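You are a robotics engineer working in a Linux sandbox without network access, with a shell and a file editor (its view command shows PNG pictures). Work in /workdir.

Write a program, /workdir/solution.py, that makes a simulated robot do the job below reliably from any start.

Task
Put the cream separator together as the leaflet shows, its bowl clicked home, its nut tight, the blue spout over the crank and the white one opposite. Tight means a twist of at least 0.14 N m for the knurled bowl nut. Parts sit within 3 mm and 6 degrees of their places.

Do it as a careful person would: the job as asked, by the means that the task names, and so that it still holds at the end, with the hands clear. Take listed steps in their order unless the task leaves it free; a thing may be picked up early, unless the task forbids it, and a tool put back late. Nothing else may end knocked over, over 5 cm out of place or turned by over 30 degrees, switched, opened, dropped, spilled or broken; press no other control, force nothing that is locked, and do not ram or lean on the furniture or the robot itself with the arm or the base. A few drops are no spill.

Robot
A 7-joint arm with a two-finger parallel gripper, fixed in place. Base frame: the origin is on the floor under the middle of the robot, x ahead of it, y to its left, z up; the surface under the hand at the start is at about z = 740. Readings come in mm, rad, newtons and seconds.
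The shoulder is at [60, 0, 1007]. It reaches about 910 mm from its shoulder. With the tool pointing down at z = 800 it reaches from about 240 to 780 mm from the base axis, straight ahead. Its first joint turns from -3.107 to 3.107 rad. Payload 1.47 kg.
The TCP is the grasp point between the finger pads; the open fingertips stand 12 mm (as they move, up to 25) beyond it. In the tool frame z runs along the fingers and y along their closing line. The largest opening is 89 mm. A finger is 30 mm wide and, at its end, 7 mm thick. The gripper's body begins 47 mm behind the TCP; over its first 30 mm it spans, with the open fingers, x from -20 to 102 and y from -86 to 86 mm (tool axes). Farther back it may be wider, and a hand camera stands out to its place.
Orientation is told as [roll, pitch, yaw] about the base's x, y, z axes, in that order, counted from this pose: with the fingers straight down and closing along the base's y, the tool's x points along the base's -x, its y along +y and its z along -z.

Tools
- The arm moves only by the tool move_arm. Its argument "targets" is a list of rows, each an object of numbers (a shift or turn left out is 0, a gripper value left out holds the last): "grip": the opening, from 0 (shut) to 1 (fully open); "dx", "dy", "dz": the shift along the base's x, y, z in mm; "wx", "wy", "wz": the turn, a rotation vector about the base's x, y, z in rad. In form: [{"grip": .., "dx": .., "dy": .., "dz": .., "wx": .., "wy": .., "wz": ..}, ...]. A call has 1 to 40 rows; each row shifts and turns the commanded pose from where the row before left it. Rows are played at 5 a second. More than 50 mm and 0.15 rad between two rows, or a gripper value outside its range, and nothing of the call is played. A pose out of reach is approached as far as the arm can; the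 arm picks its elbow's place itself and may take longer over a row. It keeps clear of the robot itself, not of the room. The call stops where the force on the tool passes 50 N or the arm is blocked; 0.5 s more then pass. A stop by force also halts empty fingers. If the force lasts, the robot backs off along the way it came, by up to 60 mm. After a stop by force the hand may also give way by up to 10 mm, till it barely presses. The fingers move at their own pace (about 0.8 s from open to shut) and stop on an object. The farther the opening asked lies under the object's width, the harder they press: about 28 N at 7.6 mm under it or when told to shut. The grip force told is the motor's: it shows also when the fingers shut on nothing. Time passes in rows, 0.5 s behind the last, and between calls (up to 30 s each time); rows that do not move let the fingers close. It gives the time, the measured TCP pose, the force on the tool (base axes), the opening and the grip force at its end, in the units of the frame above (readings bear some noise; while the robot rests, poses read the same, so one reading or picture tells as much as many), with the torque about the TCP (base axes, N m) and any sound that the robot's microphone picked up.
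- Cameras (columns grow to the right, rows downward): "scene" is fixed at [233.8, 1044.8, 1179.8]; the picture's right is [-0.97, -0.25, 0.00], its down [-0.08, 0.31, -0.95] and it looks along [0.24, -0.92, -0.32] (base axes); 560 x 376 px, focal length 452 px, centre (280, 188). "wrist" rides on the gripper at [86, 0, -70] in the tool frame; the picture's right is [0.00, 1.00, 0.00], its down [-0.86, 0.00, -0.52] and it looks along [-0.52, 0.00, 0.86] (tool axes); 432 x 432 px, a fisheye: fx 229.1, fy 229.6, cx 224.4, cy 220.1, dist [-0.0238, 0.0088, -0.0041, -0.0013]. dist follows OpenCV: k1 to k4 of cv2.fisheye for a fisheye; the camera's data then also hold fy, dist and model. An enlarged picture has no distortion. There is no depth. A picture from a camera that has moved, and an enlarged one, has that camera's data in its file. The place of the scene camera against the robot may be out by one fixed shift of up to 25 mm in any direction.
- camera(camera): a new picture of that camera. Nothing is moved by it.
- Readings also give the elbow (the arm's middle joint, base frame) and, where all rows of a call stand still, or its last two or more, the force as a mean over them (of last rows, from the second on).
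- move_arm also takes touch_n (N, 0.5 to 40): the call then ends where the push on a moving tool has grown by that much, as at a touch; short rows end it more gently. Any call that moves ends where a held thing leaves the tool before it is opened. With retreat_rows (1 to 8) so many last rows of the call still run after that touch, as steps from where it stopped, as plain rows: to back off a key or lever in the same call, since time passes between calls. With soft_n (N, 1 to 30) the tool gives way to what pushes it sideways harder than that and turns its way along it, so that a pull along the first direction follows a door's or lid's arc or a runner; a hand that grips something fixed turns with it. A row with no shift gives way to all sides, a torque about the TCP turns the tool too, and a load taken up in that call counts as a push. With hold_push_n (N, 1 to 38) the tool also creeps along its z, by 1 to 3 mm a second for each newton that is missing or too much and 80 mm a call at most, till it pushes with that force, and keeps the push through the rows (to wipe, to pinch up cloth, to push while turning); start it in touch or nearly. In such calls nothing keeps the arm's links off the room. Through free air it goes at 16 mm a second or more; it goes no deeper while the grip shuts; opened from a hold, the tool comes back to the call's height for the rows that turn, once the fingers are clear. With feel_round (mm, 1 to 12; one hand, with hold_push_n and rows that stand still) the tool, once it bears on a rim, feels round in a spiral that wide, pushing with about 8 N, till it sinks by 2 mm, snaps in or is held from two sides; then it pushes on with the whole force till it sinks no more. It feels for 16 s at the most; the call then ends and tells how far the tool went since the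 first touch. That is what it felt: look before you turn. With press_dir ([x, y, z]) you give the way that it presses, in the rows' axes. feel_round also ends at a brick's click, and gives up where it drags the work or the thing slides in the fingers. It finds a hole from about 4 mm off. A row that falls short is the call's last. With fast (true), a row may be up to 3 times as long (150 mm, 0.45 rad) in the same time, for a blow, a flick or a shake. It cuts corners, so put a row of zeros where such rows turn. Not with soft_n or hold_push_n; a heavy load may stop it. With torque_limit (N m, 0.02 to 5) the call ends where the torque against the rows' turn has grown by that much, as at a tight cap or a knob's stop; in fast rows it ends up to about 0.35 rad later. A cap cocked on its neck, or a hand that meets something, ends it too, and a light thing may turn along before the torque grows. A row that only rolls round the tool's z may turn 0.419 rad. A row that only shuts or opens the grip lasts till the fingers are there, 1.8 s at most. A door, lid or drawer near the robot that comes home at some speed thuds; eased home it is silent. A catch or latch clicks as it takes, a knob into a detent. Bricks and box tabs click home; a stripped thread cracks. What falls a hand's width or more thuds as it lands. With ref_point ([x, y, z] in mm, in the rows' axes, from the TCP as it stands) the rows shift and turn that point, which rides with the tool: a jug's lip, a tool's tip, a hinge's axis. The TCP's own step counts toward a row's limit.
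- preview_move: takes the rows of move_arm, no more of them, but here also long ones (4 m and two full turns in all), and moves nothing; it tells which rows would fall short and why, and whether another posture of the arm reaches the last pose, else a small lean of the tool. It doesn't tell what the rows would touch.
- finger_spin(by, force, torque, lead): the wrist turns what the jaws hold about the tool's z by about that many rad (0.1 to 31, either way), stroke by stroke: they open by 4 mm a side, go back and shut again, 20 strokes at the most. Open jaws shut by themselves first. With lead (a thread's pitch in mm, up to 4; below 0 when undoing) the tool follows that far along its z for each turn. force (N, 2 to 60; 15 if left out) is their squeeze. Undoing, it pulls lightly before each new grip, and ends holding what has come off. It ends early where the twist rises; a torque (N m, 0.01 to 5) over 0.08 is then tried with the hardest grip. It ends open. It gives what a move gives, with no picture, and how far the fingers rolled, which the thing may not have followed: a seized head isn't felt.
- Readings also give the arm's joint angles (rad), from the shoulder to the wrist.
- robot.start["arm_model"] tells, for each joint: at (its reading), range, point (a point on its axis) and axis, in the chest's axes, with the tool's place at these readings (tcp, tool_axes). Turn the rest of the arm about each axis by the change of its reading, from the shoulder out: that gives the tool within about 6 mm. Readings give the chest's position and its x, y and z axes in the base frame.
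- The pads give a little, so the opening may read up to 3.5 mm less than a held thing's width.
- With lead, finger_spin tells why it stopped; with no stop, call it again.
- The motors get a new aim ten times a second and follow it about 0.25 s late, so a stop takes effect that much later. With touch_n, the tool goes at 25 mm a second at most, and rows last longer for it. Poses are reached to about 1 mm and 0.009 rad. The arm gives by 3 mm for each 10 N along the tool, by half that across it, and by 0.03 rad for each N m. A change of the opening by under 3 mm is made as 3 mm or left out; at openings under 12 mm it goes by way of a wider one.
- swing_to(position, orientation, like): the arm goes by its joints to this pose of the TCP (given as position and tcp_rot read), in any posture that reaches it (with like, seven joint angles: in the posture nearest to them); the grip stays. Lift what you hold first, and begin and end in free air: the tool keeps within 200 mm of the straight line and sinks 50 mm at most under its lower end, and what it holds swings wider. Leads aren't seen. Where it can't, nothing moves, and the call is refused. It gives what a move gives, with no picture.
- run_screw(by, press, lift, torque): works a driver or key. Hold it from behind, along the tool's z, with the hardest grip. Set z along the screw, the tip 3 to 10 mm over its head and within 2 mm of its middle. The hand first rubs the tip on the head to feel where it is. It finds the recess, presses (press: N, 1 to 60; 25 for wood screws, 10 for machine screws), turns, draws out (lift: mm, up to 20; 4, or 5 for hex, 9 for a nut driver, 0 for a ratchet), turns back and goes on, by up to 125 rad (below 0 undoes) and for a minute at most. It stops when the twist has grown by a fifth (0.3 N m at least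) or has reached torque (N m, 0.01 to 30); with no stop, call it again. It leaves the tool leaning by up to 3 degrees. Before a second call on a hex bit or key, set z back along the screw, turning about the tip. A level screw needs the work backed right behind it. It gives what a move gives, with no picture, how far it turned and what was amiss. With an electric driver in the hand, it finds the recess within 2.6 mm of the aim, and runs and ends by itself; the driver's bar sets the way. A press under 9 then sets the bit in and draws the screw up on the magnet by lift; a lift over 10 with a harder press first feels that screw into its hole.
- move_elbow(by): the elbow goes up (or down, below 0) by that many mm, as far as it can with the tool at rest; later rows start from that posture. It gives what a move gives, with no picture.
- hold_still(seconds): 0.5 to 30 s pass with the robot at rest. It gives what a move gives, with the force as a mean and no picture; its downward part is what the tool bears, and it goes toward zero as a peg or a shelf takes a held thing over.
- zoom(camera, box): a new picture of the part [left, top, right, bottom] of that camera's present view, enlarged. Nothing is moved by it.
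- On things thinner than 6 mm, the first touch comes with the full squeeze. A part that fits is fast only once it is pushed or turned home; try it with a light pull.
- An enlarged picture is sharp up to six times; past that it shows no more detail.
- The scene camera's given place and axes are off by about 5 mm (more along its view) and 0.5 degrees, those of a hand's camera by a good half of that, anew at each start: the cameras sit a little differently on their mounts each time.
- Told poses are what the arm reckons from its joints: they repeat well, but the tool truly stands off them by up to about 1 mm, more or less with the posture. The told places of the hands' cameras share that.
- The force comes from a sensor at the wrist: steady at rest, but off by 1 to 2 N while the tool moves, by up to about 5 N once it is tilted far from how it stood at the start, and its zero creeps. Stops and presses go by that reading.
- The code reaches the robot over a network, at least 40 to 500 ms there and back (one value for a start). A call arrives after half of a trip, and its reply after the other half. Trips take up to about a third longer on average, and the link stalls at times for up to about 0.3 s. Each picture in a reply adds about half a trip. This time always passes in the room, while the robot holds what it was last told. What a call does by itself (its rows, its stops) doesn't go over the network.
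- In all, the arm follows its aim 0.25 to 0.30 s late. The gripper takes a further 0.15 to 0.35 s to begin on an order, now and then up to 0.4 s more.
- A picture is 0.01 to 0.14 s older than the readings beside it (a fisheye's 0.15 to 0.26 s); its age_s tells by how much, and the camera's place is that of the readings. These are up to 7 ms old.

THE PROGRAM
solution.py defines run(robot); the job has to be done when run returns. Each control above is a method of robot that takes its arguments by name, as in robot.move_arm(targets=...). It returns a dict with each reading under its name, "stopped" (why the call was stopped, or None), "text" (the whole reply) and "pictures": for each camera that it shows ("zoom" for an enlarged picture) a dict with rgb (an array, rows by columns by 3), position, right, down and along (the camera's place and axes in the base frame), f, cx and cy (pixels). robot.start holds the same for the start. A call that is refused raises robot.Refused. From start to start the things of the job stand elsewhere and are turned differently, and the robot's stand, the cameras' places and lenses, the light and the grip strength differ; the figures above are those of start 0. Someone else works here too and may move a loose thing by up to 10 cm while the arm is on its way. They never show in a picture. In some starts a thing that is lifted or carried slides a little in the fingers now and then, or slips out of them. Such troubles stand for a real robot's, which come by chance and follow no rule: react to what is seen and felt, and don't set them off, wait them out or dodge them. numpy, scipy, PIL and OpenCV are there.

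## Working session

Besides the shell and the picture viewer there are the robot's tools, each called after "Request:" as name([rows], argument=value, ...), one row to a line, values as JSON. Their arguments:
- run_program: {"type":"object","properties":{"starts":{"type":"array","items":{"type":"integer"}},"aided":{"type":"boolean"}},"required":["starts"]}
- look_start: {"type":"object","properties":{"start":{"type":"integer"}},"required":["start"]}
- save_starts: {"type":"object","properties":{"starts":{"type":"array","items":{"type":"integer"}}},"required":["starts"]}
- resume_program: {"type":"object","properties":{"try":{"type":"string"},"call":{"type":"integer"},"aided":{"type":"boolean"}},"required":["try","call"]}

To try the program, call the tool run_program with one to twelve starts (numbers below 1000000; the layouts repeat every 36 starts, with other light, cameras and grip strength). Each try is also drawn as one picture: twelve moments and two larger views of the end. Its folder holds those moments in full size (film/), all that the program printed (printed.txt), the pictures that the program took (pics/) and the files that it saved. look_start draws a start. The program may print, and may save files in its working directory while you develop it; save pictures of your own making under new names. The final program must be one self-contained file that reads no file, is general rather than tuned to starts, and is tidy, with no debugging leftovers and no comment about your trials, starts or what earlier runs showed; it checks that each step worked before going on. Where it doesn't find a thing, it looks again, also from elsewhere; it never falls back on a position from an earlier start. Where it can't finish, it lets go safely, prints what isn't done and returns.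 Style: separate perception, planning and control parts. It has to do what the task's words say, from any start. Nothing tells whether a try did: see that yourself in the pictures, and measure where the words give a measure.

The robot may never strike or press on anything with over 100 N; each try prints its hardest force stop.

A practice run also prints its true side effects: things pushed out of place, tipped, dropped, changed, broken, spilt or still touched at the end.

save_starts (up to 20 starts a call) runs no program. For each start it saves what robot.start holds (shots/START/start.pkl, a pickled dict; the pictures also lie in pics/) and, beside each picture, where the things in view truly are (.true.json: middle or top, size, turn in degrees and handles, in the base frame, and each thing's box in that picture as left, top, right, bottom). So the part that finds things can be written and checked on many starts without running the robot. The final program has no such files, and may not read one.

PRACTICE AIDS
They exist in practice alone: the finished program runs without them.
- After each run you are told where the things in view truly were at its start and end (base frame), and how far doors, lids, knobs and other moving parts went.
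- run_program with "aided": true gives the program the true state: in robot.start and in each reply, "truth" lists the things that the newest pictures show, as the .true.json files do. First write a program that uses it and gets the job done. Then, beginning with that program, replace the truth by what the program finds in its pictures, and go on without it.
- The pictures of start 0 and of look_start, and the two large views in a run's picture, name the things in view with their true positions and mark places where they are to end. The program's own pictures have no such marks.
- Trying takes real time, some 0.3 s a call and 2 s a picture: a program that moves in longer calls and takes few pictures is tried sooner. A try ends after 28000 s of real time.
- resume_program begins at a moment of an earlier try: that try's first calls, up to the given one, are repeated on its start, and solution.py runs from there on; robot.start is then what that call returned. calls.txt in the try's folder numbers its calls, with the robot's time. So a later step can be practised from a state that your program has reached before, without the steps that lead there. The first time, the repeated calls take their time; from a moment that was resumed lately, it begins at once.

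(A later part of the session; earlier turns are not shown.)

```bash
cd /workdir; cat dev/src/60_control.py dev/src/70_handling.py
```

```text
# ======================================================================== control: the arm and its camera

class Trouble(Exception):
    """A step that cannot be done."""


class Lost(Exception):
    """A part is not at the place where it was believed to be, or has left the fingers there."""

    def __init__(self, place):
        super().__init__("a part has gone astray")
        self.place = place


class Arm:
    """Moves the tool and keeps track of where it is told to be (aim) and where it is (pose)."""

    OPENING = 88.8

    def __init__(self, robot):
        self.robot, self.model = robot, ArmModel(robot.start)
        self.read(robot.start)
        self.aim, self.aimed_gap = self.pose, self.gap

    def read(self, reply):
        self.pose = Pose(reply["position"], Rotation.from_euler("xyz", reply["tcp_rot"]).as_matrix() @ TOOL_DOWN)
        self.gap, self.force = reply["finger_gap"], np.array(reply["ft_force"], float)
        self.reply, self.settled = reply, False
        return reply

    def call(self, control, **arguments):
        """Runs a control of the robot. A call that is refused or broken off counts as stopped, wherever the arm is."""
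        try:
            return self.read(control(**arguments))
        except self.robot.Refused:
            return self.read(dict(self.robot.hold_still(seconds=0.5), stopped="refused"))

    def swing(self, goal):
        """Goes to a pose through free air, by the joints or else straight; tells whether it got there."""
        joints = self.model.solve(goal)
        if joints is None:
            raise Trouble("a pose is out of reach")
        angles = Rotation.from_matrix(goal.R @ TOOL_DOWN).as_euler("xyz")
        reply = self.call(self.robot.swing_to, position=goal.p.tolist(), orientation=angles.tolist(), like=joints.tolist())
        if reply["stopped"] == "refused":
            self.aim = self.pose
            self.move(goal)
        arrived = np.linalg.norm(self.pose.p - goal.p) < 8
        self.aim = goal if arrived else self.pose
        return arrived

    def move(self, goal, step=40.0, gap=None, rest=0, **options):
        """Goes straight to a pose, in rows of this length; tells whether it got there without a stop."""
        shift, rotation = goal.p - self.aim.p, turn_vector(goal.R @ self.aim.R.T)
        count = int(np.clip(math.ceil(max(np.linalg.norm(shift) / step, np.linalg.norm(rotation) / 0.12)), 1, 40 - rest))
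        row = dict(zip(("dx", "dy", "dz", "wx", "wy", "wz"), (np.r_[shift, rotation] / count).tolist()))
        if gap is not None:
            row["grip"], self.aimed_gap = float(np.clip(gap / self.OPENING, 0, 1)), gap
        reply = self.call(self.robot.move_arm, targets=[row] * count + [{"dz": 0.0}] * rest, **options)
        if not reply["stopped"]:
            self.aim = goal
        elif "row's line" in reply["stopped"]:
            share = np.clip((self.pose.p - self.aim.p) @ shift / max(shift @ shift, 1e-9), 0, 1)
            self.aim = Pose(self.aim.p + share * shift, turn(share * rotation) @ self.aim.R)
        else:
            self.aim = self.pose
        return not reply["stopped"]

    def shift(self, by, **options):
        return self.move(self.aim.shifted(by), **options)

    def set_gap(self, gap):
        self.move(self.aim, gap=gap, rest=1)

    def is_empty(self):
        """Whether the fingers have shut on nothing, or what they held has just left them."""
        return self.gap < self.aimed_gap + 1.5 or "left the tool" in (self.reply.get("stopped") or "")

    def spin(self, by, torque):
        """Screws the nut on by an angle; tells whether the twist rose to the torque."""
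        reply = self.call(self.robot.finger_spin, by=by, force=15, torque=torque, lead=THREAD_PITCH)
        self.aim = self.pose
        return "torque asked for" in (reply["stopped"] or "")


class Eye:
    """Takes enlarged pictures with the wrist camera."""

    def __init__(self, robot, arm):
        self.robot, self.arm, self.rig = robot, arm, Rig()
        self.lens = robot.start["pictures"]["wrist"]
        self.size = np.array(np.shape(self.lens["rgb"])[1::-1])

    def zoom(self, middle, half):
        if not self.arm.settled:
            time.sleep(0.3)
            self.arm.settled = True
        middle = np.clip(middle, half, self.size - half)
        box = [int(round(v)) for v in (*(middle - half), *(middle + half))]
        data = self.robot.zoom(camera="wrist", box=box)["pictures"]["zoom"]
        return Picture(data, self.rig, self.arm.pose, self.arm.gap)

    def look_ahead(self):
        """A wide picture of what lies before the fingers."""
        return self.zoom(np.array([self.lens["cx"], self.lens["cy"] - 25]), np.array([110, 110]))

    def look_at(self, points, margin):
        """A picture that shows these points and so many mm round them, as far as they lie before the camera."""
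        lens, local = self.lens, (self.arm.pose @ MOUNT).inverse().apply(points)
        angle = np.arctan2(np.linalg.norm(local[:, :2], axis=1), local[:, 2])[:, None]
        bent = angle * (1 + sum(k * angle ** (2 * n + 2) for n, k in enumerate(lens["dist"])))
        spots = bent * unit(local[:, :2]) * [lens["f"], lens["fy"]]
        border = lens["f"] * margin / np.linalg.norm(local.mean(0))
        low, high = np.maximum(spots.min(0) - border, [-160, -160]), np.minimum(spots.max(0) + border, [160, 75])
        return self.zoom([lens["cx"], lens["cy"]] + (low + high) / 2, np.maximum((high - low) / 2, 36))


# ======================================================================== control: handling one part

NUDGES = [np.zeros(3)] + [1.1 * level(k * 2.4) for k in range(6)]


class Handler:
    """Finds, takes, carries and sets down single parts. What it holds is kept in the tool's frame."""

    def __init__(self, arm, eye, scene):
        self.arm, self.eye, self.scene, self.model = arm, eye, scene, arm.model
        self.held, self.grasp, self.tried = None, None, []

    # ---- going about

    def check_hold(self):
        if self.held and self.arm.is_empty():
            self.held = None
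            raise Lost(self.arm.pose.p)

    def move(self, goal, **options):
        arrived = self.arm.move(goal, **options)
        self.check_hold()
        return arrived

    def shift(self, by, **options):
        return self.move(self.arm.aim.shifted(by), **options)

    def load(self, gap):
        """Points over the hand and what it holds."""
        points = hand_points(gap)
        return np.vstack([points, self.held.pose.apply(model_of(self.held.kind).skin())]) if self.held else points

    def travel(self, goal, gap=None):
        """Goes up, swings over and comes down to a pose."""
        arm, load = self.arm, self.load(max(self.arm.gap, gap or 0))
        route = plan_route(self.model, arm.aim, goal, load, self.scene.top() + 35, self.scene.obstacles())
        if route is None:
            raise Trouble("the arm finds no way to a place")
        for k, pose in enumerate(route + [goal]):
            arrived = arm.swing(pose) if k == 2 else np.linalg.norm(pose.p - arm.aim.p) < 0.5 or arm.move(pose)
            self.check_hold()
            if not arrived:
                raise Trouble("the arm was stopped on its way")
            if k == 2 and gap is not None and abs(gap - arm.gap) > 1.5:
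                arm.set_gap(gap)

    # ---- looking

    def picture_of(self, thing, margin):
        return self.eye.look_at(thing.pose.apply(model_of(thing.kind).skin()), margin)

    def look_for(self, kind, place=None):
        """Looks for the parts that are missing: from over a place first, then over the whole table, twice."""
        scene, pictures = self.scene, []
        for views in ([] if place is None else [views_of(self.model, place)]) + [SECOND_OVERVIEW, OVERVIEW]:
            for view in views:
                self.travel(view_pose(self.model, view, scene.top() + 75), Arm.OPENING)
                pictures.append(self.eye.look_ahead())
            scene.update(pictures, astray=True)
            if scene.is_sure_of(kind):
                break
        if not scene.next_of(kind):
            raise Trouble(f"the {kind} is not to be seen where the hand can get at it")

    def find(self, kind):
        if not self.scene.next_of(kind):
            self.look_for(kind)
        return self.scene.next_of(kind)

    def see(self, thing):
        """Looks at a loose part from where the hand is and notes where it lies."""
        picture = self.picture_of(thing, 14)
        seen = locate(thing, [picture])
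        if not is_clear(seen):
            self.tried.append(self.grasp.pose(thing))
            self.scene.strike_out(thing)
            raise Lost(thing.pose.p)
        self.scene.forget(thing)
        self.scene.loose.append(seen)
        return seen, picture

    def see_on_machine(self, kind, seat):
        """Looks for a part on the machine from where the hand is and, unless it is plainly home, from two more sides."""
        pictures = [self.picture_of(Thing(kind, seat), 15)]
        seen = locate_on_machine(kind, seat, pictures)
        if not (is_clear(seen) and is_home(seen, seat, twist=0.028)):
            height = max(self.scene.top(), seat.p[2] + SHAPES[kind].height) + 75
            outward = self.model.outward(seat.p)
            facing = wrap(bearing(seat.R[:, 0]) - outward) * (kind in MARKED)
            for heading in outward + np.clip([facing - 1, facing + 1], -2.7, 2.7):
                self.travel(Pose([*seat.p[:2], height], tool_axes(heading)), Arm.OPENING)
                pictures.append(self.eye.look_at(seat.apply(SHAPES[kind].skin()), 25 + 45 * (kind in MARKED)))
            seen = locate_on_machine(kind, seat, pictures[1:])
        return seen if is_clear(seen) and seen.pose.p[2] > seat.p[2] - 2 else None

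    def see_held(self):
        """Notes how the part lies in the fingers; gives its pose in the base frame."""
        picture = self.picture_of(self.held._replace(pose=self.arm.pose @ self.held.pose), 12)
        seen = locate_held(self.held, picture)
        if not is_clear(seen):
            raise Lost(self.put_aside())
        self.held = seen
        return picture.tool @ seen.pose

    # ---- taking

    def go_over(self, thing, grasps, obstacles, usable=lambda grasp, held: True):
        """Chooses a grasp and goes over the thing with it. A thing that allows none may have been seen wrongly."""
        self.grasp = plan_grasp(self.model, thing, grasps, obstacles, self.tried, usable)
        if self.grasp is None:
            self.scene.strike_out(thing)
            raise Lost(thing.pose.p)
        self.travel(self.grasp.hover(thing), self.grasp.opening)

    def hover_over(self, thing, grasps, usable=lambda grasp, held: True):
        """Goes over a loose part; gives it as seen from there, and the picture."""
        self.go_over(thing, grasps, self.scene.obstacles(but=thing), usable)
        return self.see(thing)

    def reach_round(self, thing):
        """Comes down by touch till the open fingers stand round the thing; gives it as seen from there."""
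        goal, hover = self.grasp.pose(thing), self.grasp.hover(thing)
        self.tried.append(goal)
        if self.move(self.grasp.hover(thing, 12)):
            self.move(goal, step=5, touch_n=4)
        try:
            seen, _ = self.see(thing)
            if np.linalg.norm(self.arm.pose.p - goal.p) > 2.5 or apart(middle_of(seen), middle_of(thing)) > 2:
                raise Lost(thing.pose.p)
        except Lost:
            self.move(hover)
            raise
        return seen

    def shut_on(self, thing):
        """Shuts the fingers on a part. For one that lies flat they are pressed down, and shut just enough to hold it."""
        arm, width, flat = self.arm, self.grasp.grip.width, isinstance(self.grasp, FlatGrasp)
        if flat:
            arm.shift(-UP * 6, step=2, touch_n=2)
            arm.shift(-UP * 6, step=2)
        arm.set_gap(width - 5 if flat else 0)
        if flat:
            arm.shift(UP * 6, step=3)
        self.scene.forget(thing)
        if abs(arm.gap - width) > 4 or arm.is_empty():
            arm.set_gap(self.grasp.opening)
            self.move(self.grasp.hover(thing))
            raise Lost(thing.pose.p)
        self.held = Thing(thing.kind, arm.pose.inverse() @ thing.pose)

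    def pick_up(self, thing):
        """Takes a part and lifts it. One that has not fallen over is taken so that it can be mounted."""
        seat = self.scene.seat(thing.kind)

        def usable(grasp, held):
            return isinstance(grasp, FallenGrasp) or mounted_pose(self.model, held, seat)

        for _ in range(2):
            believed, (thing, _) = thing, self.hover_over(thing, grasps_for(self.model, thing), usable)
            if believed.pose.axis @ thing.pose.axis > 0.995 and abs(floor_under(believed) - floor_under(thing)) < 4:
                break
        self.shut_on(self.reach_round(thing))
        if not self.shift(UP * 25, step=5, touch_n=15):
            raise Trouble(f"the {thing.kind} is stuck")
        self.shift(UP * max(35, is_on_machine(thing.pose) * (self.scene.top() - 10 - thing.pose.p[2])))
        self.see_held()

    # ---- setting down

    def foot(self):
        return (self.arm.pose @ self.held.pose).p[2]

    def sink_to(self, height, step, touch=3):
        """Lowers the part till its foot is at a height or it touches."""
        return self.shift(UP * (height - (self.arm.aim @ self.held.pose).p[2]), step=step, touch_n=touch)

    def line_up(self, target, tolerance):
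        """Brings the part to a pose by sight."""
        for _ in range(3):
            pose = self.see_held()
            R = target.R if self.held.kind in MARKED else turn_onto(pose.axis, target.axis) @ pose.R
            if apart(pose.p, target.p) < tolerance and np.linalg.norm(turn_vector(R @ pose.R.T)) < 0.03 * tolerance:
                break
            self.move(Pose(target.p, R) @ pose.inverse() @ self.arm.aim)

    def bring_over(self, target, height):
        """Carries the part over the machine and down to where its foot is at this height over its target."""
        def at(z):
            return Pose([*target.p[:2], z], target.R)

        clear = max(self.scene.top() + 15, height)
        self.travel(at(clear) @ self.held.pose.inverse())
        if clear > height + 10:
            self.line_up(at(clear), 1.2)
        if clear > height:
            self.sink_to(height, 5)
        self.line_up(at(height), 0.45)

    def target_on(self, seat):
        """The held part's pose on its seat. A part that is held badly for that is put aside, to be taken anew."""
        target = mounted_pose(self.model, self.held, seat)
        if target is None or not self.grasp.serves_to_mount(self.held.kind):
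            raise Lost(self.put_aside())
        return target

    def lower_onto(self, seat):
        """Lowers the part onto its seat. Where it catches on the way, it is lifted and tried a little aside."""
        target, ready = self.target_on(seat), TABLE_Z + SEATS[self.held.kind].entry + 7
        self.bring_over(target, ready)
        for nudge in NUDGES:
            under = self.foot() - self.arm.pose.apply(hand_points(self.arm.gap))[:, 2].min()
            stop = seat.p[2] + max(-2.5, under - 0.5)
            if ready < stop + 20 or self.sink_to(stop + 12, 4):
                self.sink_to(stop, 2)
            if self.foot() < max(stop, seat.p[2]) + 2.5:
                return
            self.shift(UP * (ready - self.foot()), step=10)
            self.line_up(Pose([*(target.p + nudge)[:2], ready], target.R), 0.45)
        raise Lost(self.put_aside())

    def release(self):
        """Eases off any push on the part, opens the fingers a little and draws them off it."""
        if self.arm.force[2] > 1.2:
            self.shift(UP * min(0.5 * self.arm.force[2] + 0.5, 3), step=2)
        grip, part = self.grasp.grip, self.arm.pose @ self.held.pose
        rise = SHAPES[self.held.kind].height - grip.tips + 50
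        self.held = None
        self.arm.set_gap(grip.width + 0.7 * grip.spare)
        self.shift(way_out(self.arm.pose, part) * rise)

    def roll_over(self, disc):
        """Presses a disc that stands on its rim down and forward, so that it swivels well past its balance."""
        self.shift(-UP * 4, step=2)
        self.shift(-UP * 4 - 11 * unit(disc.axis * [1, 1, 0]), step=2)

    def put_aside(self):
        """Sets the held part down where it can be taken anew, and gives that place:
        the ring against its stand, any other part on a free spot of the table."""
        held, scene, obstacles = self.held, self.scene, self.scene.obstacles()
        self.shift(UP * max(5.0, min(scene.top() + 15 - self.foot(), 120)), step=5, touch_n=12)
        choices = [poses_on_stand(self.model, held, scene.stand)] if held.kind == "ring" and scene.stand else []
        spots = plan_free_spots(self.model, scene.ground, SHAPES[held.kind].radius + 10, obstacles)
        for poses in choices + [poses_on_spot(self.model, held, spot) for spot in spots]:
            target = plan_set_down(self.model, held, self.arm.gap, poses, obstacles)
            if target:
                self.travel(target.shifted(UP * 25) @ held.pose.inverse())
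                self.shift(-UP * 32, step=3, touch_n=3)
                if held.kind in ("disc", "top disc") and is_fallen(target):
                    self.roll_over(target)
                self.release()
                return target.p
        raise Trouble(f"there is no room to set the {held.kind} down")
```

```bash
cd /workdir; cat dev/src/80_job.py; cat dev/full.py dev/res.py dev/lib.py dev/build.py; ls dev; ls runs | tail -20
```

```text
# ======================================================================== control: the job

ATTEMPTS = 12
NUT_TORQUE = 0.25


class Job:
    def __init__(self, robot):
        self.arm = Arm(robot)
        self.model, self.eye = self.arm.model, Eye(robot, self.arm)
        self.scene = self.hand = None

    def do(self):
        self.get_ready()
        for kind in ORDER:
            self.mount(kind)

    # ---- getting to know the table

    def look_over(self, views):
        pictures = []
        for view in views:
            self.arm.swing(view_pose(self.model, view))
            pictures.append(self.eye.look_ahead())
            learn_wood(pictures[-1])
        return pictures

    def calibrate_on(self, body):
        """Looks at the machine from all round; that tells how the camera sits and where the spindle is."""
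        top, pictures = body.pose.apply([0, 0, 130]), []
        rim = body.pose.apply(SHAPES["body"].skin())
        for k, angle in enumerate(np.linspace(-2.6, 2.6, 6)):
            self.arm.swing(Pose(top + UP * (120, 70)[k % 2], tool_axes(self.model.outward(top) + angle)))
            pictures.append(self.eye.look_at(rim[rim[:, 2] > TABLE_Z + 110], 12))
        self.arm.shift(UP * 110)
        pose, share = calibrate(self.eye.rig, SHAPES["body"], body.pose, pictures)
        return Thing("body", pose, share)

    def get_ready(self):
        """Finds the machine, calibrates the camera on it, then finds the parts."""
        pictures = []
        for views in (OVERVIEW, SECOND_OVERVIEW):
            pictures += self.look_over(views)
            found = survey(pictures, Ground(pictures), Counter(["body"]))
            body = self.calibrate_on(found[0]) if found else None
            if body and is_clear(body):
                break
        else:
            raise Trouble("the separator's body is not to be seen")
        for picture in pictures:
            picture.place()
        self.scene = Scene(with_turn(body, pictures), pictures)
        if self.scene.missing():
            self.scene = Scene(self.scene.body, pictures + self.look_over(SECOND_OVERVIEW))
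        self.hand = Handler(self.arm, self.eye, self.scene)

    # ---- mounting a part

    def mount(self, kind):
        """Puts the next part of a kind in its place, beginning anew as often as it goes astray."""
        fasten = {"base": self.click_base, "nut": self.tighten_nut}.get(kind)
        seat = self.scene.seat(kind)
        rest = seat.shifted(UP * SEATS[kind].proud)
        for _ in range(ATTEMPTS):
            try:
                thing = self.hand.find(kind)
                if not lies_between(thing, seat, rest):
                    self.set_on(thing, rest)
                    thing = self.note_on_machine(kind, rest)
                if fasten and lies_between(thing, seat, rest):
                    fastened = fasten(thing)
                    thing = self.note_on_machine(kind, seat)
                    if not fastened:
                        continue
                if is_home(thing, seat):
                    self.scene.forget(thing)
                    self.scene.mounted.append(thing)
                    return
            except Lost as lost:
                self.recover(kind, rest, lost)
        raise Trouble(f"the {kind} could not be put in its place")

    def note_on_machine(self, kind, seat):
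        thing = self.hand.see_on_machine(kind, seat)
        if thing is None:
            raise Lost(seat.p)
        self.scene.loose.append(thing)
        return thing

    def recover(self, kind, seat, lost):
        """Finds a part again; one that fell near the machine may have come to rest on it."""
        if apart(lost.place, seat.p) < 130:
            self.hand.shift(UP * 50)
            thing = self.hand.see_on_machine(kind, seat)
            if thing:
                self.scene.loose.append(thing)
                return
        misled = sum(thing.kind == kind for thing in self.scene.mistakes) > 1
        self.hand.look_for(kind, None if misled else lost.place)

    def set_on(self, thing, seat):
        hand = self.hand
        if thing.kind != "ring":
            hand.pick_up(thing)
            hand.lower_onto(seat)
            hand.release()
        elif apart(thing.pose.p, seat.p) < 25:
            self.nudge_ring(thing, seat)
        else:
            for _ in range(3):
                thing = self.tip_ring(thing) if self.scene.is_waiting(thing) else thing
            hand.pick_up(thing)
            self.lay_ring(seat)

    # ---- the ring

    def tip_ring(self, ring):
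        """The stand leaves no room for a finger inside the ring. So the ring is raised at one side, between two
        ribs, and pushed across till it leans on the stand. Gives the ring as it lies then."""
        hand = self.hand
        ring, picture = hand.hover_over(ring, grasps_round(RING_SPAN, self.model.outward(ring.pose.p), [0]))
        if not self.scene.is_waiting(ring):
            return ring
        self.scene.stand = Pose([*ring.pose.p[:2], TABLE_Z])
        between = rib_bearing(ring, picture) + math.pi / 4
        ring, _ = hand.hover_over(ring, [Grasp(RING_SPAN, between + k * math.pi / 2, 0, 0) for k in range(4)])
        ring = hand.reach_round(ring)
        self.arm.set_gap(RING_SPAN.width - 4)
        across = self.arm.aim.R[:, 1]
        hinge = Pose(ring.pose.p - 26 * across)
        self.arm.move(hinge.turned(turn(np.cross(across, UP) * 0.14)) @ hinge.inverse() @ self.arm.aim)
        self.arm.shift(-15.5 * across, step=4)
        self.arm.set_gap(80)
        self.arm.shift(UP * 40)
        seen = locate_tipped_ring(ring, [hand.picture_of(ring, 30)])
        self.scene.forget(ring)
        if not is_clear(seen):
            raise Lost(ring.pose.p)
        self.scene.loose.append(seen)
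        return seen

    def lay_ring(self, seat):
        """Hooks the ring's far side over the bowl's shoulder first, then draws the near side across."""
        hand = self.hand
        flat = hand.target_on(seat)
        far = unit((flat.p - (flat @ hand.held.pose.inverse()).p) * [1, 1, 0])
        hand.bring_over(flat.turned(turn(np.cross(UP, far) * 0.09)).shifted(1.5 * far), seat.p[2] + 14)
        hand.sink_to(seat.p[2] + 4.2, 2, touch=2)
        hand.shift(-1.8 * far, touch_n=2)
        hand.release()

    def nudge_ring(self, ring, seat):
        """A ring that has caught on the bowl's shoulder is pushed in with a finger's corner where it sticks out."""
        hand, offset = self.hand, (ring.pose.p - seat.p) * [1, 1, 0]
        out = unit(offset + 10 * ring.pose.axis * [1, 1, 0])
        edge = ring.pose.p[2] - SHAPES["ring"].radius * (ring.pose.axis @ out)
        flat = Thing("ring", Pose([*ring.pose.p[:2], max(edge, seat.p[2])]))
        pushes = [Grasp(RING_PUSH, bearing(out) + side * math.pi / 2, tip, 0) for side in (-1, 1) for tip in (0.6, 0.75)]
        self.scene.forget(ring)
        hand.go_over(flat, pushes, self.scene.obstacles())
        hand.move(hand.grasp.hover(flat, 12))
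        hand.move(hand.grasp.pose(flat), step=3, touch_n=2)
        hand.shift(-(offset @ out + 3.8) * out, step=2, touch_n=2)
        hand.shift(UP * 10 + 2 * out)
        hand.shift(UP * 50)

    # ---- the two parts that are made fast

    def reach_round_upright(self, thing):
        """Brings the upright fingers round a part that sits on the spindle's axis."""
        hand, centred = self.hand, thing._replace(pose=Pose([*self.scene.machine.p[:2], thing.pose.p[2]]))
        hand.grasp = Grasp(GRIPS[thing.kind], self.model.outward(centred.pose.p), 0, 0)
        hand.travel(hand.grasp.hover(centred), hand.grasp.opening)
        self.scene.forget(thing)
        hand.move(hand.grasp.hover(centred, 12))
        if not hand.move(hand.grasp.pose(centred), step=5, touch_n=4):
            hand.move(hand.grasp.hover(centred))
            raise Lost(centred.pose.p)
        return centred

    def click_base(self, base):
        """Pushes the bowl's base down its spindle; tells whether it then holds against a light pull."""
        hand, outward = self.hand, level(self.model.outward(base.pose.p))
        hand.shut_on(self.reach_round_upright(base))
        for force in (31, 38):
            if hand.shift(-39 * UP - 4 * outward, step=1, touch_n=force):
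                hand.move(self.arm.pose)
            fast = not hand.shift(UP * 10, step=1, touch_n=6)
            if fast:
                break
            hand.shift(-UP * 14, step=2, touch_n=4)
        hand.release()
        return fast

    def tighten_nut(self, nut):
        """Runs the nut down its thread; tells whether its twist rose to the torque that makes it tight."""
        self.reach_round_upright(nut)
        tight = any(self.arm.spin(7.5, NUT_TORQUE) for _ in range(12))
        self.arm.set_gap(self.hand.grasp.opening + 6)
        self.arm.shift(UP * 60)
        return tight

    # ---- ending

    def stand_clear(self):
        """Sets down what is held and takes the hand away from the work."""
        if self.hand.held:
            self.hand.put_aside()
        self.hand.travel(view_pose(self.model, (0.0, 400, 1150, 0.0), self.scene.top() + 110))

    def left_undone(self):
        return ORDER[len(self.scene.mounted) if self.scene else 0:]


def run(robot):
    job = Job(robot)
    try:
        job.do()
    except (Trouble, Lost, robot.Refused) as trouble:
        print(f"Stopped: {trouble}. Not in place: {', '.join(job.left_undone())}.")
    else:
        print("The separator is put together.")
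    if job.hand:
        try:
            job.stand_clear()
        except (Trouble, Lost, robot.Refused) as trouble:
            print(f"The hand could not be taken clear: {trouble}.")
def experiment(job): full(job)
def experiment(job):
    job.arm.aim = job.arm.pose
    n = len(job.scene.mounted); kind = ORDER[n]
    job.scene.forget(job.scene.next_of(kind))
    job.recover(kind, job.scene.seat(kind), Lost(job.arm.pose.p))
    full(job, n + 1)
import glob,pickle,json,time
for _f in sorted(glob.glob('/workdir/dev/src/[0-8]*.py')): exec(compile(open(_f).read(),_f,'exec'))
from PIL import Image
np.set_printoptions(precision=2,suppress=True,linewidth=200)
def tile(ims,out='/tmp/m.png',cols=4,sc=1):
    ims=[cv2.resize(i,None,fx=sc,fy=sc,interpolation=cv2.INTER_AREA) for i in ims] if sc!=1 else ims
    H=max(i.shape[0] for i in ims);W=max(i.shape[1] for i in ims)
    M=np.zeros((H*((len(ims)+cols-1)//cols),W*cols,3),np.uint8)
    for k,i in enumerate(ims): M[k//cols*H:k//cols*H+i.shape[0],k%cols*W:k%cols*W+i.shape[1]]=i
    Image.fromarray(M).save(out)
def draw(pic,items,text=''):
    im=pic.rgb.copy()
    for k,(shape,pose) in enumerate(items):
        P,T=edge_model(shape,pose,pic,2.5)
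        for (u,v) in pic.project(P[pic.shows(P)]): cv2.circle(im,(int(u*16),int(v*16)),12,[(0,255,0),(255,0,255),(0,255,255)][k%3],-1,cv2.LINE_AA,4)
    cv2.putText(im,text,(4,16),cv2.FONT_HERSHEY_SIMPLEX,0.5,(255,255,0),1,cv2.LINE_AA)
    return im
def loadlog(run,tag=None):
    log=pickle.load(open(f'/workdir/runs/{run}/log.pkl','rb')); rig=Rig()
    pics=[Picture(l['pic'],rig,Pose(l['p'],l['R']),l['gap']) for l in log]
    for p,l in zip(pics,log): p.place(); p.tag=l['tag']
    return rig,pics
def truth(s):
    T={}
    for f in glob.glob(f'/workdir/shots/{s%36}/pics/*.true.json'):
        for t in json.load(open(f))['things']: T[(t['name'],tuple(t['centre']))]=t
    nm={'bowl ring':'ring','disc carrier':'carrier','separator disc':'disc','bowl hood':'hood','skim milk spout':'white spout','cream spout':'blue spout','float chamber':'chamber','milk float':'float','milk tank':'tank'}
    out=[]
    for t in T.values():
        c=np.array(t['centre']); n=nm.get(t['name'],t['name'])
        if 'spout' in n: c=c+34.5*level(math.radians(t['yaw']))*(1 if n[0]=='w' else -1)
        out.append((n,c,t))
    return out

def loadrun(run,prior=None):
    D=pickle.load(open(glob.glob(f'/workdir/runs/{run}*/log.pkl')[0],'rb')); rig=Rig(); pics=[]
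    for l in D['log']:
        R=l['told'][1]
        d=dict(rgb=cv2.imdecode(l['jpg'],1),f=l['f'],cx=l['centre'][0]+.5,cy=l['centre'][1]+.5,position=l['told'][0],right=R[:,0],down=R[:,1],along=R[:,2])
        p=Picture(d,rig,Pose(*l['tool']),l['gap']); p.tag=l['tag']; p.n=l['n']; p.items=l.get('items',[]); pics.append(p)
    r=D['rig'][2]; rig.seat=Pose(*r['seat'][1:]); rig.woods=[v[1] for v in r['woods'][1]]; rig.offset=r['offset'][1]
    for p in pics: p.place()
    return rig,pics
import zlib
def loadstate(run,name):
    """scene, rig, model of a checkpoint"""
    src=open('/workdir/dev/wrap.py').read(); g=globals()
    exec(src[src.index('def freeze'):src.index('STATES = {}')],g)
    st=pickle.loads(zlib.decompress(pickle.load(open(glob.glob(f'/workdir/runs/{run}*/log.pkl')[0],'rb'))['states'][name]))
    return thaw(st['job']['scene']),thaw(st['rig']),ArmModel(st['start0'])
"""build.py final | build.py dev exp.py [run checkpoint]"""
import sys,glob,pickle,base64,zlib
src=''.join(open(f).read() for f in sorted(glob.glob('/workdir/dev/src/*.py')))
if sys.argv[1]=='dev':
    res=None
    if len(sys.argv)>3:
        z=pickle.load(open(f'/workdir/runs/{sys.argv[3]}/log.pkl','rb'))['states'][sys.argv[4]]
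        res=base64.b64encode(z).decode(); print('resume at call',pickle.loads(zlib.decompress(z))['n'])
    src+=open('/workdir/dev/wrap.py').read()+f'\nRESUME={res!r}\n'+open(sys.argv[2]).read()
compile(src,'solution.py','exec')
open('/workdir/solution.py','w').write(src)
base.py
build.py
cam0.npy
dropfn.py
e_flat.py
ed.py
exp1.py
exp2.py
exp3.py
exp4.py
exp5.py
exp6.py
exp7.py
exp8.py
full.py
geo.py
kin_tmp.py
lib.py
measure.py
mont.py
refit.py
replay.py
res.py
res_ring.py
show.py
src
stress.py
stress_plug.py
t_astray.py
t_astray2.py
t_astray3.py
t_plan.py
t_plan2.py
t_plan3.py
t_plan4.py
t_plug.py
t_survey.py
t_turn.py
t_turn2.py
tr.sh
vis_tmp.py
wrap.py
066_start49
067_start50
067_start51
067_start52
067_start53
067_start54
067_start55
068_start52
069_start50
070_start55
071_start72
071_start73
071_start74
071_start75
072_start20
072_start21
072_start22
072_start23
072_start24
072_start25
```

```bash
cd /workdir; cat dev/wrap.py; cat dev/t_turn2.py; cat dev/t_plan4.py; ls shots; df -h /workdir | tail -1
```

```text
# ---------------------------------------------------------------- dev wrapper
import pickle, base64, zlib, traceback
np.set_printoptions(precision=2, suppress=True, linewidth=200)
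LOG = []
TRACE = []
_print = print
def print(*a):
    TRACE.append(' '.join(str(v) for v in a))
TAG = ['']
FAULT = dict(job=None, left=None, plan=lambda kind: None)
_shut_on = Handler.shut_on
def _shut(self, thing):
    _shut_on(self, thing); FAULT['left'] = FAULT['plan'](thing.kind) if apart(thing.pose.p, self.scene.machine.p) > 30 else None
Handler.shut_on = _shut
class Traced:
    def __init__(s, robot, n0=0):
        s._r = robot; s.start = robot.start; s.Refused = robot.Refused; s.n = n0
    def __getattr__(s, name):
        f = getattr(s._r, name)
        def call(**kw):
            s.n += 1
            fire = False
            if name == 'move_arm' and FAULT['job'] and FAULT['job'].hand and FAULT['job'].hand.held and FAULT['left'] is not None:
                rows = kw['targets']
                for k, row in enumerate(rows):
                    FAULT['left'] -= np.linalg.norm([row.get(c, 0) for c in ('dx', 'dy', 'dz')])
                    if FAULT['left'] < 0:
                        g = (FAULT['job'].arm.gap + 9) / 88.8
                        kw = dict(targets=rows[:k] + [dict(r_, grip=g) for r_ in rows[k:k + 2]] + [dict(dz=0.0)] * 2); fire = True; FAULT['left'] = None
                        break
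            if name == 'swing_to' and FAULT['job'] and FAULT['job'].hand and FAULT['job'].hand.held and FAULT['left'] is not None:
                way = np.array(kw['position']) - FAULT['job'].arm.aim.p; length = np.linalg.norm(way)
                if FAULT['left'] < length - 40:
                    row = dict(zip(('dx', 'dy', 'dz'), (way / length * 35).tolist())); g = (FAULT['job'].arm.gap + 9) / 88.8
                    kw = dict(targets=[row] * max(0, int(FAULT['left'] / 35) - 1) + [dict(row, grip=g)] * 2 + [dict(dz=0.0)] * 2); fire = True; FAULT['left'] = None
                else: FAULT['left'] = max(1, FAULT['left'] - length)
            r = (s._r.move_arm if fire else f)(**kw)
            if fire:
                s.n += 1; r = dict(s._r.move_arm(targets=[dict(grip=0.0), dict(dz=0.0)]), stopped='the held thing left the tool')
                print('! INJECTED', FAULT['job'].hand.held.kind, r['position'])
            if name in ('zoom', 'camera'):
                return r
            if 'position' in r:
                o = {k: (np.round(v, 2).tolist() if not isinstance(v, bool) else v) for k, v in kw.items() if k not in ('targets', 'like', 'position', 'orientation')}
                if 'targets' in kw:
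                    d = np.sum([[t.get(k, 0) for k in ('dx', 'dy', 'dz')] for t in kw['targets']], 0); o['d'] = np.round(d, 1).tolist()
                    if 'grip' in kw['targets'][0]: o['g'] = round(kw['targets'][0]['grip'] * 88.8, 1)
                extra = [l for l in r['text'].split('\n') if not any(l.startswith(k) for k in ('time', 'position', 'tcp_rot', 'ft_force', 'torque:', 'finger_gap', 'grasp_force', 'joint', 'elbow', 'chest'))]
                if 'leant' in r['text']: print('! LEANT call', s.n)
                print(' #%d' % s.n, name[:5], o, 't%.0f' % r['time'], r['position'], 'F', r['ft_force'], 'T', r['torque'], 'gap', r['finger_gap'], r['grasp_force'], ' | '.join(extra).replace("the force on the tool changed by as much as was asked; the commanded pose now lies on the row's line, as far along as the tool got", 'TOUCH')[:400])
            return r
        return call
_zoom = Eye.zoom
def _logged(self, middle, half):
    p = _zoom(self, middle, half)
    LOG.append(dict(n=self.robot.n, tag=TAG[0], jpg=cv2.imencode('.jpg', p.rgb, [cv2.IMWRITE_JPEG_QUALITY, 97, cv2.IMWRITE_JPEG_SAMPLING_FACTOR, cv2.IMWRITE_JPEG_SAMPLING_FACTOR_444])[1], f=p.f, centre=p.centre, told=(p.told.p, p.told.R), tool=(self.arm.pose.p, self.arm.pose.R), gap=p.gap))
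    p.entry = LOG[-1]
    print(' #%d picture %d' % (self.robot.n, len(LOG) - 1))
    return p
Eye.zoom = _logged
def desc(p): return '%s tilt %.1f yaw %.1f' % (p.p, math.degrees(p.tilt), math.degrees(bearing(p.R[:, 0])))
def _note(pics, kind, pose, share, was):
    for p in pics:
        if hasattr(p, 'entry'): p.entry['items'] = [(('M' if kind in MARKED else 'S', kind), pose.p, pose.R, share, was.p, was.R)]
_locate, _lheld, _lmach, _lring, _rib, _survey, _plan_grasp, _calibrate = locate, locate_held, locate_on_machine, locate_tipped_ring, rib_bearing, survey, plan_grasp, calibrate
def locate(thing, pictures):
    r = _locate(thing, pictures); _note(pictures, r.kind, r.pose, r.score, thing.pose)
    print('SEE', r.kind, desc(r.pose), 'moved', r.pose.p - thing.pose.p, 'share %.2f' % r.score); return r
def locate_tipped_ring(thing, pictures):
    r = _lring(thing, pictures); _note(pictures, r.kind, r.pose, r.score, thing.pose)
    print('TIPPED', desc(r.pose), 'moved', r.pose.p - thing.pose.p, 'share %.2f' % r.score); return r
def locate_held(held, picture):
    r = _lheld(held, picture); _note([picture], r.kind, picture.tool @ r.pose, r.score, picture.tool @ held.pose)
    d, w = r.pose.p - held.pose.p, turn_vector(r.pose.R @ held.pose.R.T) * 57.3
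    print('! SLID' if (np.linalg.norm(d) > 2.5 or np.linalg.norm(w) > 3) else 'HELD', r.kind, 'd', d, 'w', w, 'share %.2f' % r.score, 'world', desc(picture.tool @ r.pose)); return r
def locate_on_machine(kind, seat, pictures):
    r = _lmach(kind, seat, pictures); _note(pictures, kind, r.pose, r.score, seat)
    print('ON' if is_home(r, seat) and is_clear(r) else '! OFF', kind, desc(seat.inverse() @ r.pose), 'share %.2f' % r.score); return r
def rib_bearing(ring, picture):
    r = _rib(ring, picture); print('RIB %.0f' % math.degrees(r)); return r
def survey(pictures, ground, wanted, *a):
    r = _survey(pictures, ground, wanted, *a)
    print('SURVEY', dict(wanted), '->', '; '.join('%s %s t%.0f %.2f' % (t.kind, np.round(t.pose.p - [0, 0, 740]).astype(int), math.degrees(t.pose.tilt), t.score) for t in r)); return r
def plan_grasp(model, thing, *a):
    r = _plan_grasp(model, thing, *a); print('GRASP', thing.kind, r and '%s heading %.2f (out %.2f) tip %.2f side %d' % (type(r).__name__, r.heading, model.outward(thing.pose.p), r.tip, r.side)); return r
def calibrate(rig, *a):
    r = _calibrate(rig, *a); print('CALIBRATED', r[0].p, '%.2f' % r[1], rig.seat.p, turn_vector(rig.seat.R) * 1000); return r
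_recover = Job.recover
def _rec(self, kind, seat, lost):
    print('! LOST', kind, lost.place, [f.name for f in traceback.extract_tb(lost.__traceback__)][1:], 'call', self.arm.robot.n); return _recover(self, kind, seat, lost)
Job.recover = _rec
def full(job, stop=None):
    if job.scene is None:
        job.get_ready(); checkpoint(job, 'ready')
        if job.scene.missing(): print('! missing', dict(job.scene.missing()))
    for k, kind in list(enumerate(ORDER))[len(job.scene.mounted):stop]:
        TAG[0] = kind; print('=====', k, kind); job.mount(kind); checkpoint(job, str(k))
    if stop is None: job.stand_clear()
    print('! done')
def freeze(o):
    if isinstance(o, Pose): return ('Pose', o.p, o.R)
    if isinstance(o, Thing): return ('Thing', [freeze(v) for v in o])
    if isinstance(o, (Block, Ground, Rig, Scene)): return ('Obj', type(o).__name__, {k: freeze(v) for k, v in o.__dict__.items() if k != 'places'})
    if o is STAND: return ('STAND',)
    if isinstance(o, list): return ('list', [freeze(v) for v in o])
    if isinstance(o, tuple): return ('tuple', [freeze(v) for v in o])
    return ('raw', o)
def thaw(t):
    if t[0] == 'Pose': return Pose(t[1], t[2])
    if t[0] == 'Thing': return Thing(*[thaw(v) for v in t[1]])
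    if t[0] == 'Obj':
        o = object.__new__(globals()[t[1]]); o.__dict__.update({k: thaw(v) for k, v in t[2].items()})
        if t[1] == 'Scene':
            o.__dict__.setdefault('mistakes', []); o.ground.__dict__.setdefault('edge', o.machine.p[0] - 250)
            if 'pegs' not in o.__dict__:
                board, at = o.ground.rack = o.rack
                o.pegs = [Pose([*v.pose.p[:2], TABLE_Z]) for v in o.loose if v.kind in ('disc', 'top disc', 'plug') and abs(v.pose.p[2] - TABLE_Z - REST_HEIGHT[v.kind]) < 3]
                o.stand = o.stand and o.stand[1]
        if t[1] == 'Ground':
            o.__dict__.setdefault('inland', np.full((500, 290), 99, np.float32)); o.__dict__.setdefault('rack', None)
            x, y = np.meshgrid(*(o.CORNER[k] + o.STEP * np.arange(n) for k, n in enumerate((290, 500)))); o.places = np.dstack([x, y, np.full(x.shape, TABLE_Z)])
        return o
    if t[0] == 'STAND': return STAND
    if t[0] == 'list': return [thaw(v) for v in t[1]]
    if t[0] == 'tuple': return tuple(thaw(v) for v in t[1])
    return t[1]
STATES = {}
def checkpoint(job, name):
    job.arm.read(job.arm.robot.hold_still(seconds=0.5))
    st = {k: freeze(v) for k, v in job.__dict__.items() if k not in ('arm', 'eye', 'model', 'hand')}
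    STATES[name] = zlib.compress(pickle.dumps(dict(job=st, rig=freeze(job.eye.rig), aim=freeze(job.arm.aim), n=job.arm.robot.n, start0=START0)))
    print('== checkpoint', name, 'call', job.arm.robot.n)
def make_job(robot):
    global START0
    if RESUME is None:
        w = robot.start['pictures']['wrist']
        START0 = {'arm_model': robot.start['arm_model'], 'chest position': robot.start['chest position'], 'pictures': {'wrist': {**{k: w[k] for k in ('f', 'fy', 'cx', 'cy', 'dist')}, 'rgb': np.zeros((432, 432, 3), np.uint8)}}}
        return Job(Traced(robot))
    st = pickle.loads(zlib.decompress(base64.b64decode(RESUME))); START0 = st['start0']
    t = Traced(robot, st['n']); t.start = {**robot.start, **START0}
    job = Job(t)
    job.__dict__.update({k: thaw(v) for k, v in st['job'].items()}); job.eye.rig = thaw(st['rig']); job.arm.aim = thaw(st['aim'])
    job.hand = Handler(job.arm, job.eye, job.scene)
    return job
def run(robot):
    job = FAULT['job'] = make_job(robot)
    try:
        experiment(job)
    except Exception:
        print(traceback.format_exc()); print('! FAILED', TAG[0], traceback.format_exc().strip().split('\n')[-1], 'call', job.arm.robot.n)
    open('trace.txt', 'w').write('\n'.join(TRACE) + '\n')
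    _print('\n'.join(l[:200] for l in TRACE if l.startswith('!')))
    pickle.dump(dict(log=LOG, states=STATES, rig=freeze(job.eye.rig)), open('log.pkl', 'wb'))
__name__='x'
exec(open('/workdir/dev/t_turn.py').read())
def curves(thing,pictures):
    marks, upright = MARKED[thing.kind], Pose(thing.pose.p, turn_onto(UP, thing.pose.axis))
    out=[]
    for angle in np.radians(np.arange(0,360,0.5)):
        pose = upright @ Pose([0, 0, 0], turn(UP * angle)); shape,at=marks.attachments[0]; at=pose@at
        edge, colour, cnt = match(shape, at, np.zeros((1, 3)), pictures, 1.0)
        p=pictures[0]; loc,_=shape.edges(at.inverse().apply(p.camera.p),3.0)
        if len(loc)==0: out.append([edge[0],colour[0],0,0,0,0,0]); continue
        a,b=at.apply(loc*[0.75,0.75,1]),at.apply(loc*[1.25,1.25,1]); seen=p.shows(a)&p.shows(b)
        r=[]
        for nm in (shape.colours[1],'steel' if thing.kind[0]=='w' else 'blue'):
            im=p.colour(nm); r+=[(sample(im,p.project(a))*seen).mean(),(sample(im,p.project(b))*seen).mean()]
        out.append([edge[0],colour[0],*r,seen.mean()])
    return np.array(out)
R=[]
for e in S:
    p=mk(e); onm=e['p'][2]>850 and e['p'][2]<910 and p.gap>8
    if e['ty'] is not None or onm:
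        ref=e['ty'] if e['ty'] is not None else (90 if e['kind'][0]=='w' else -90)
        R.append((e['run'],e['i'],e['kind'],onm,ref,curves(Thing(e['kind'],Pose(e['p'],e['R'])),[p])))
pickle.dump(R,open('/tmp/turncurves.pkl','wb'))
"""all normal plans on the known layouts"""
import sys
src=open('/workdir/dev/lib.py').read()
if len(sys.argv)>1: src=src.replace('/workdir/dev/src',sys.argv[1])
exec(src)
runs='056_start0 058_start37 058_start38 058_start39 058_start40 058_start41 058_start42 058_start43 062_start44 062_start45 062_start46 062_start47 062_start48 062_start49 056_start14 056_start15 056_start16 058_start17 058_start18 058_start19'.split()
def swing_room(model,r,load,obs):
    if r is None: return -99
    a,b=model.solve(r[1]),model.solve(r[2])
    return clearance(np.vstack([model.forward(a+s*(b-a))[0].apply(load) for s in np.linspace(0,1,25)]),obs[:-1])
for run in runs:
    scene,rig,model=loadstate(run,'ready'); aim=view_pose(model,OVERVIEW[2]); t=time.time()
    for kind in ORDER:
        th=scene.next_of(kind); seat=scene.seat(kind)
        if th is None: scene.mounted.append(Thing(kind,seat)); continue
        obs=scene.obstacles(but=th); out=model.outward(th.pose.p)
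        if kind=='ring': g=plan_grasp(model,th,grasps_round(RING_SPAN,out,[0]),obs)
        else: g=plan_grasp(model,th,grasps_for(model,th),obs,(),lambda g,held:mounted_pose(model,held,seat))
        if g is None: print(run,kind,'NO GRASP')
        else:
            pose=g.pose(th); room=clearance(g.sweep(th),obs)
            l1=hand_points(g.opening); r1=plan_route(model,aim,g.hover(th),l1,scene.top()+35,scene.obstacles()); s1=swing_room(model,r1,l1,scene.obstacles())
            scene.forget(th); held=th._replace(pose=pose.inverse()@th.pose); tgt=mounted_pose(model,held,seat) or seat
            load=np.vstack([hand_points(g.grip.width),held.pose.apply(model_of(kind).skin())])
            goal=Pose([*tgt.p[:2],scene.top()+15],tgt.R)@held.pose.inverse()
            r2=plan_route(model,pose.shifted(UP*60),goal,load,scene.top()+35,scene.obstacles()); s2=swing_room(model,r2,load,scene.obstacles())
            print(run,kind,len(scene.mounted),'rel %.2f tip %.2f side %d room %.0f | swing %.0f %.0f z %s %s'%(wrap(g.heading-out),g.tip,g.side,min(room,30),s1,s2,r1 and int(r1[1].p[2]),r2 and int(r2[1].p[2])),flush=True)
            aim=goal
        scene.forget(th); scene.mounted.append(Thing(kind,seat))
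    print(run,'%.0fs'%(time.time()-t),file=sys.stderr)
0
1
10
11
12
13
14
15
16
17
18
19
2
3
4
5
6
7
8
9
/dev/vda        252G  5.9G   76G   8% /
```

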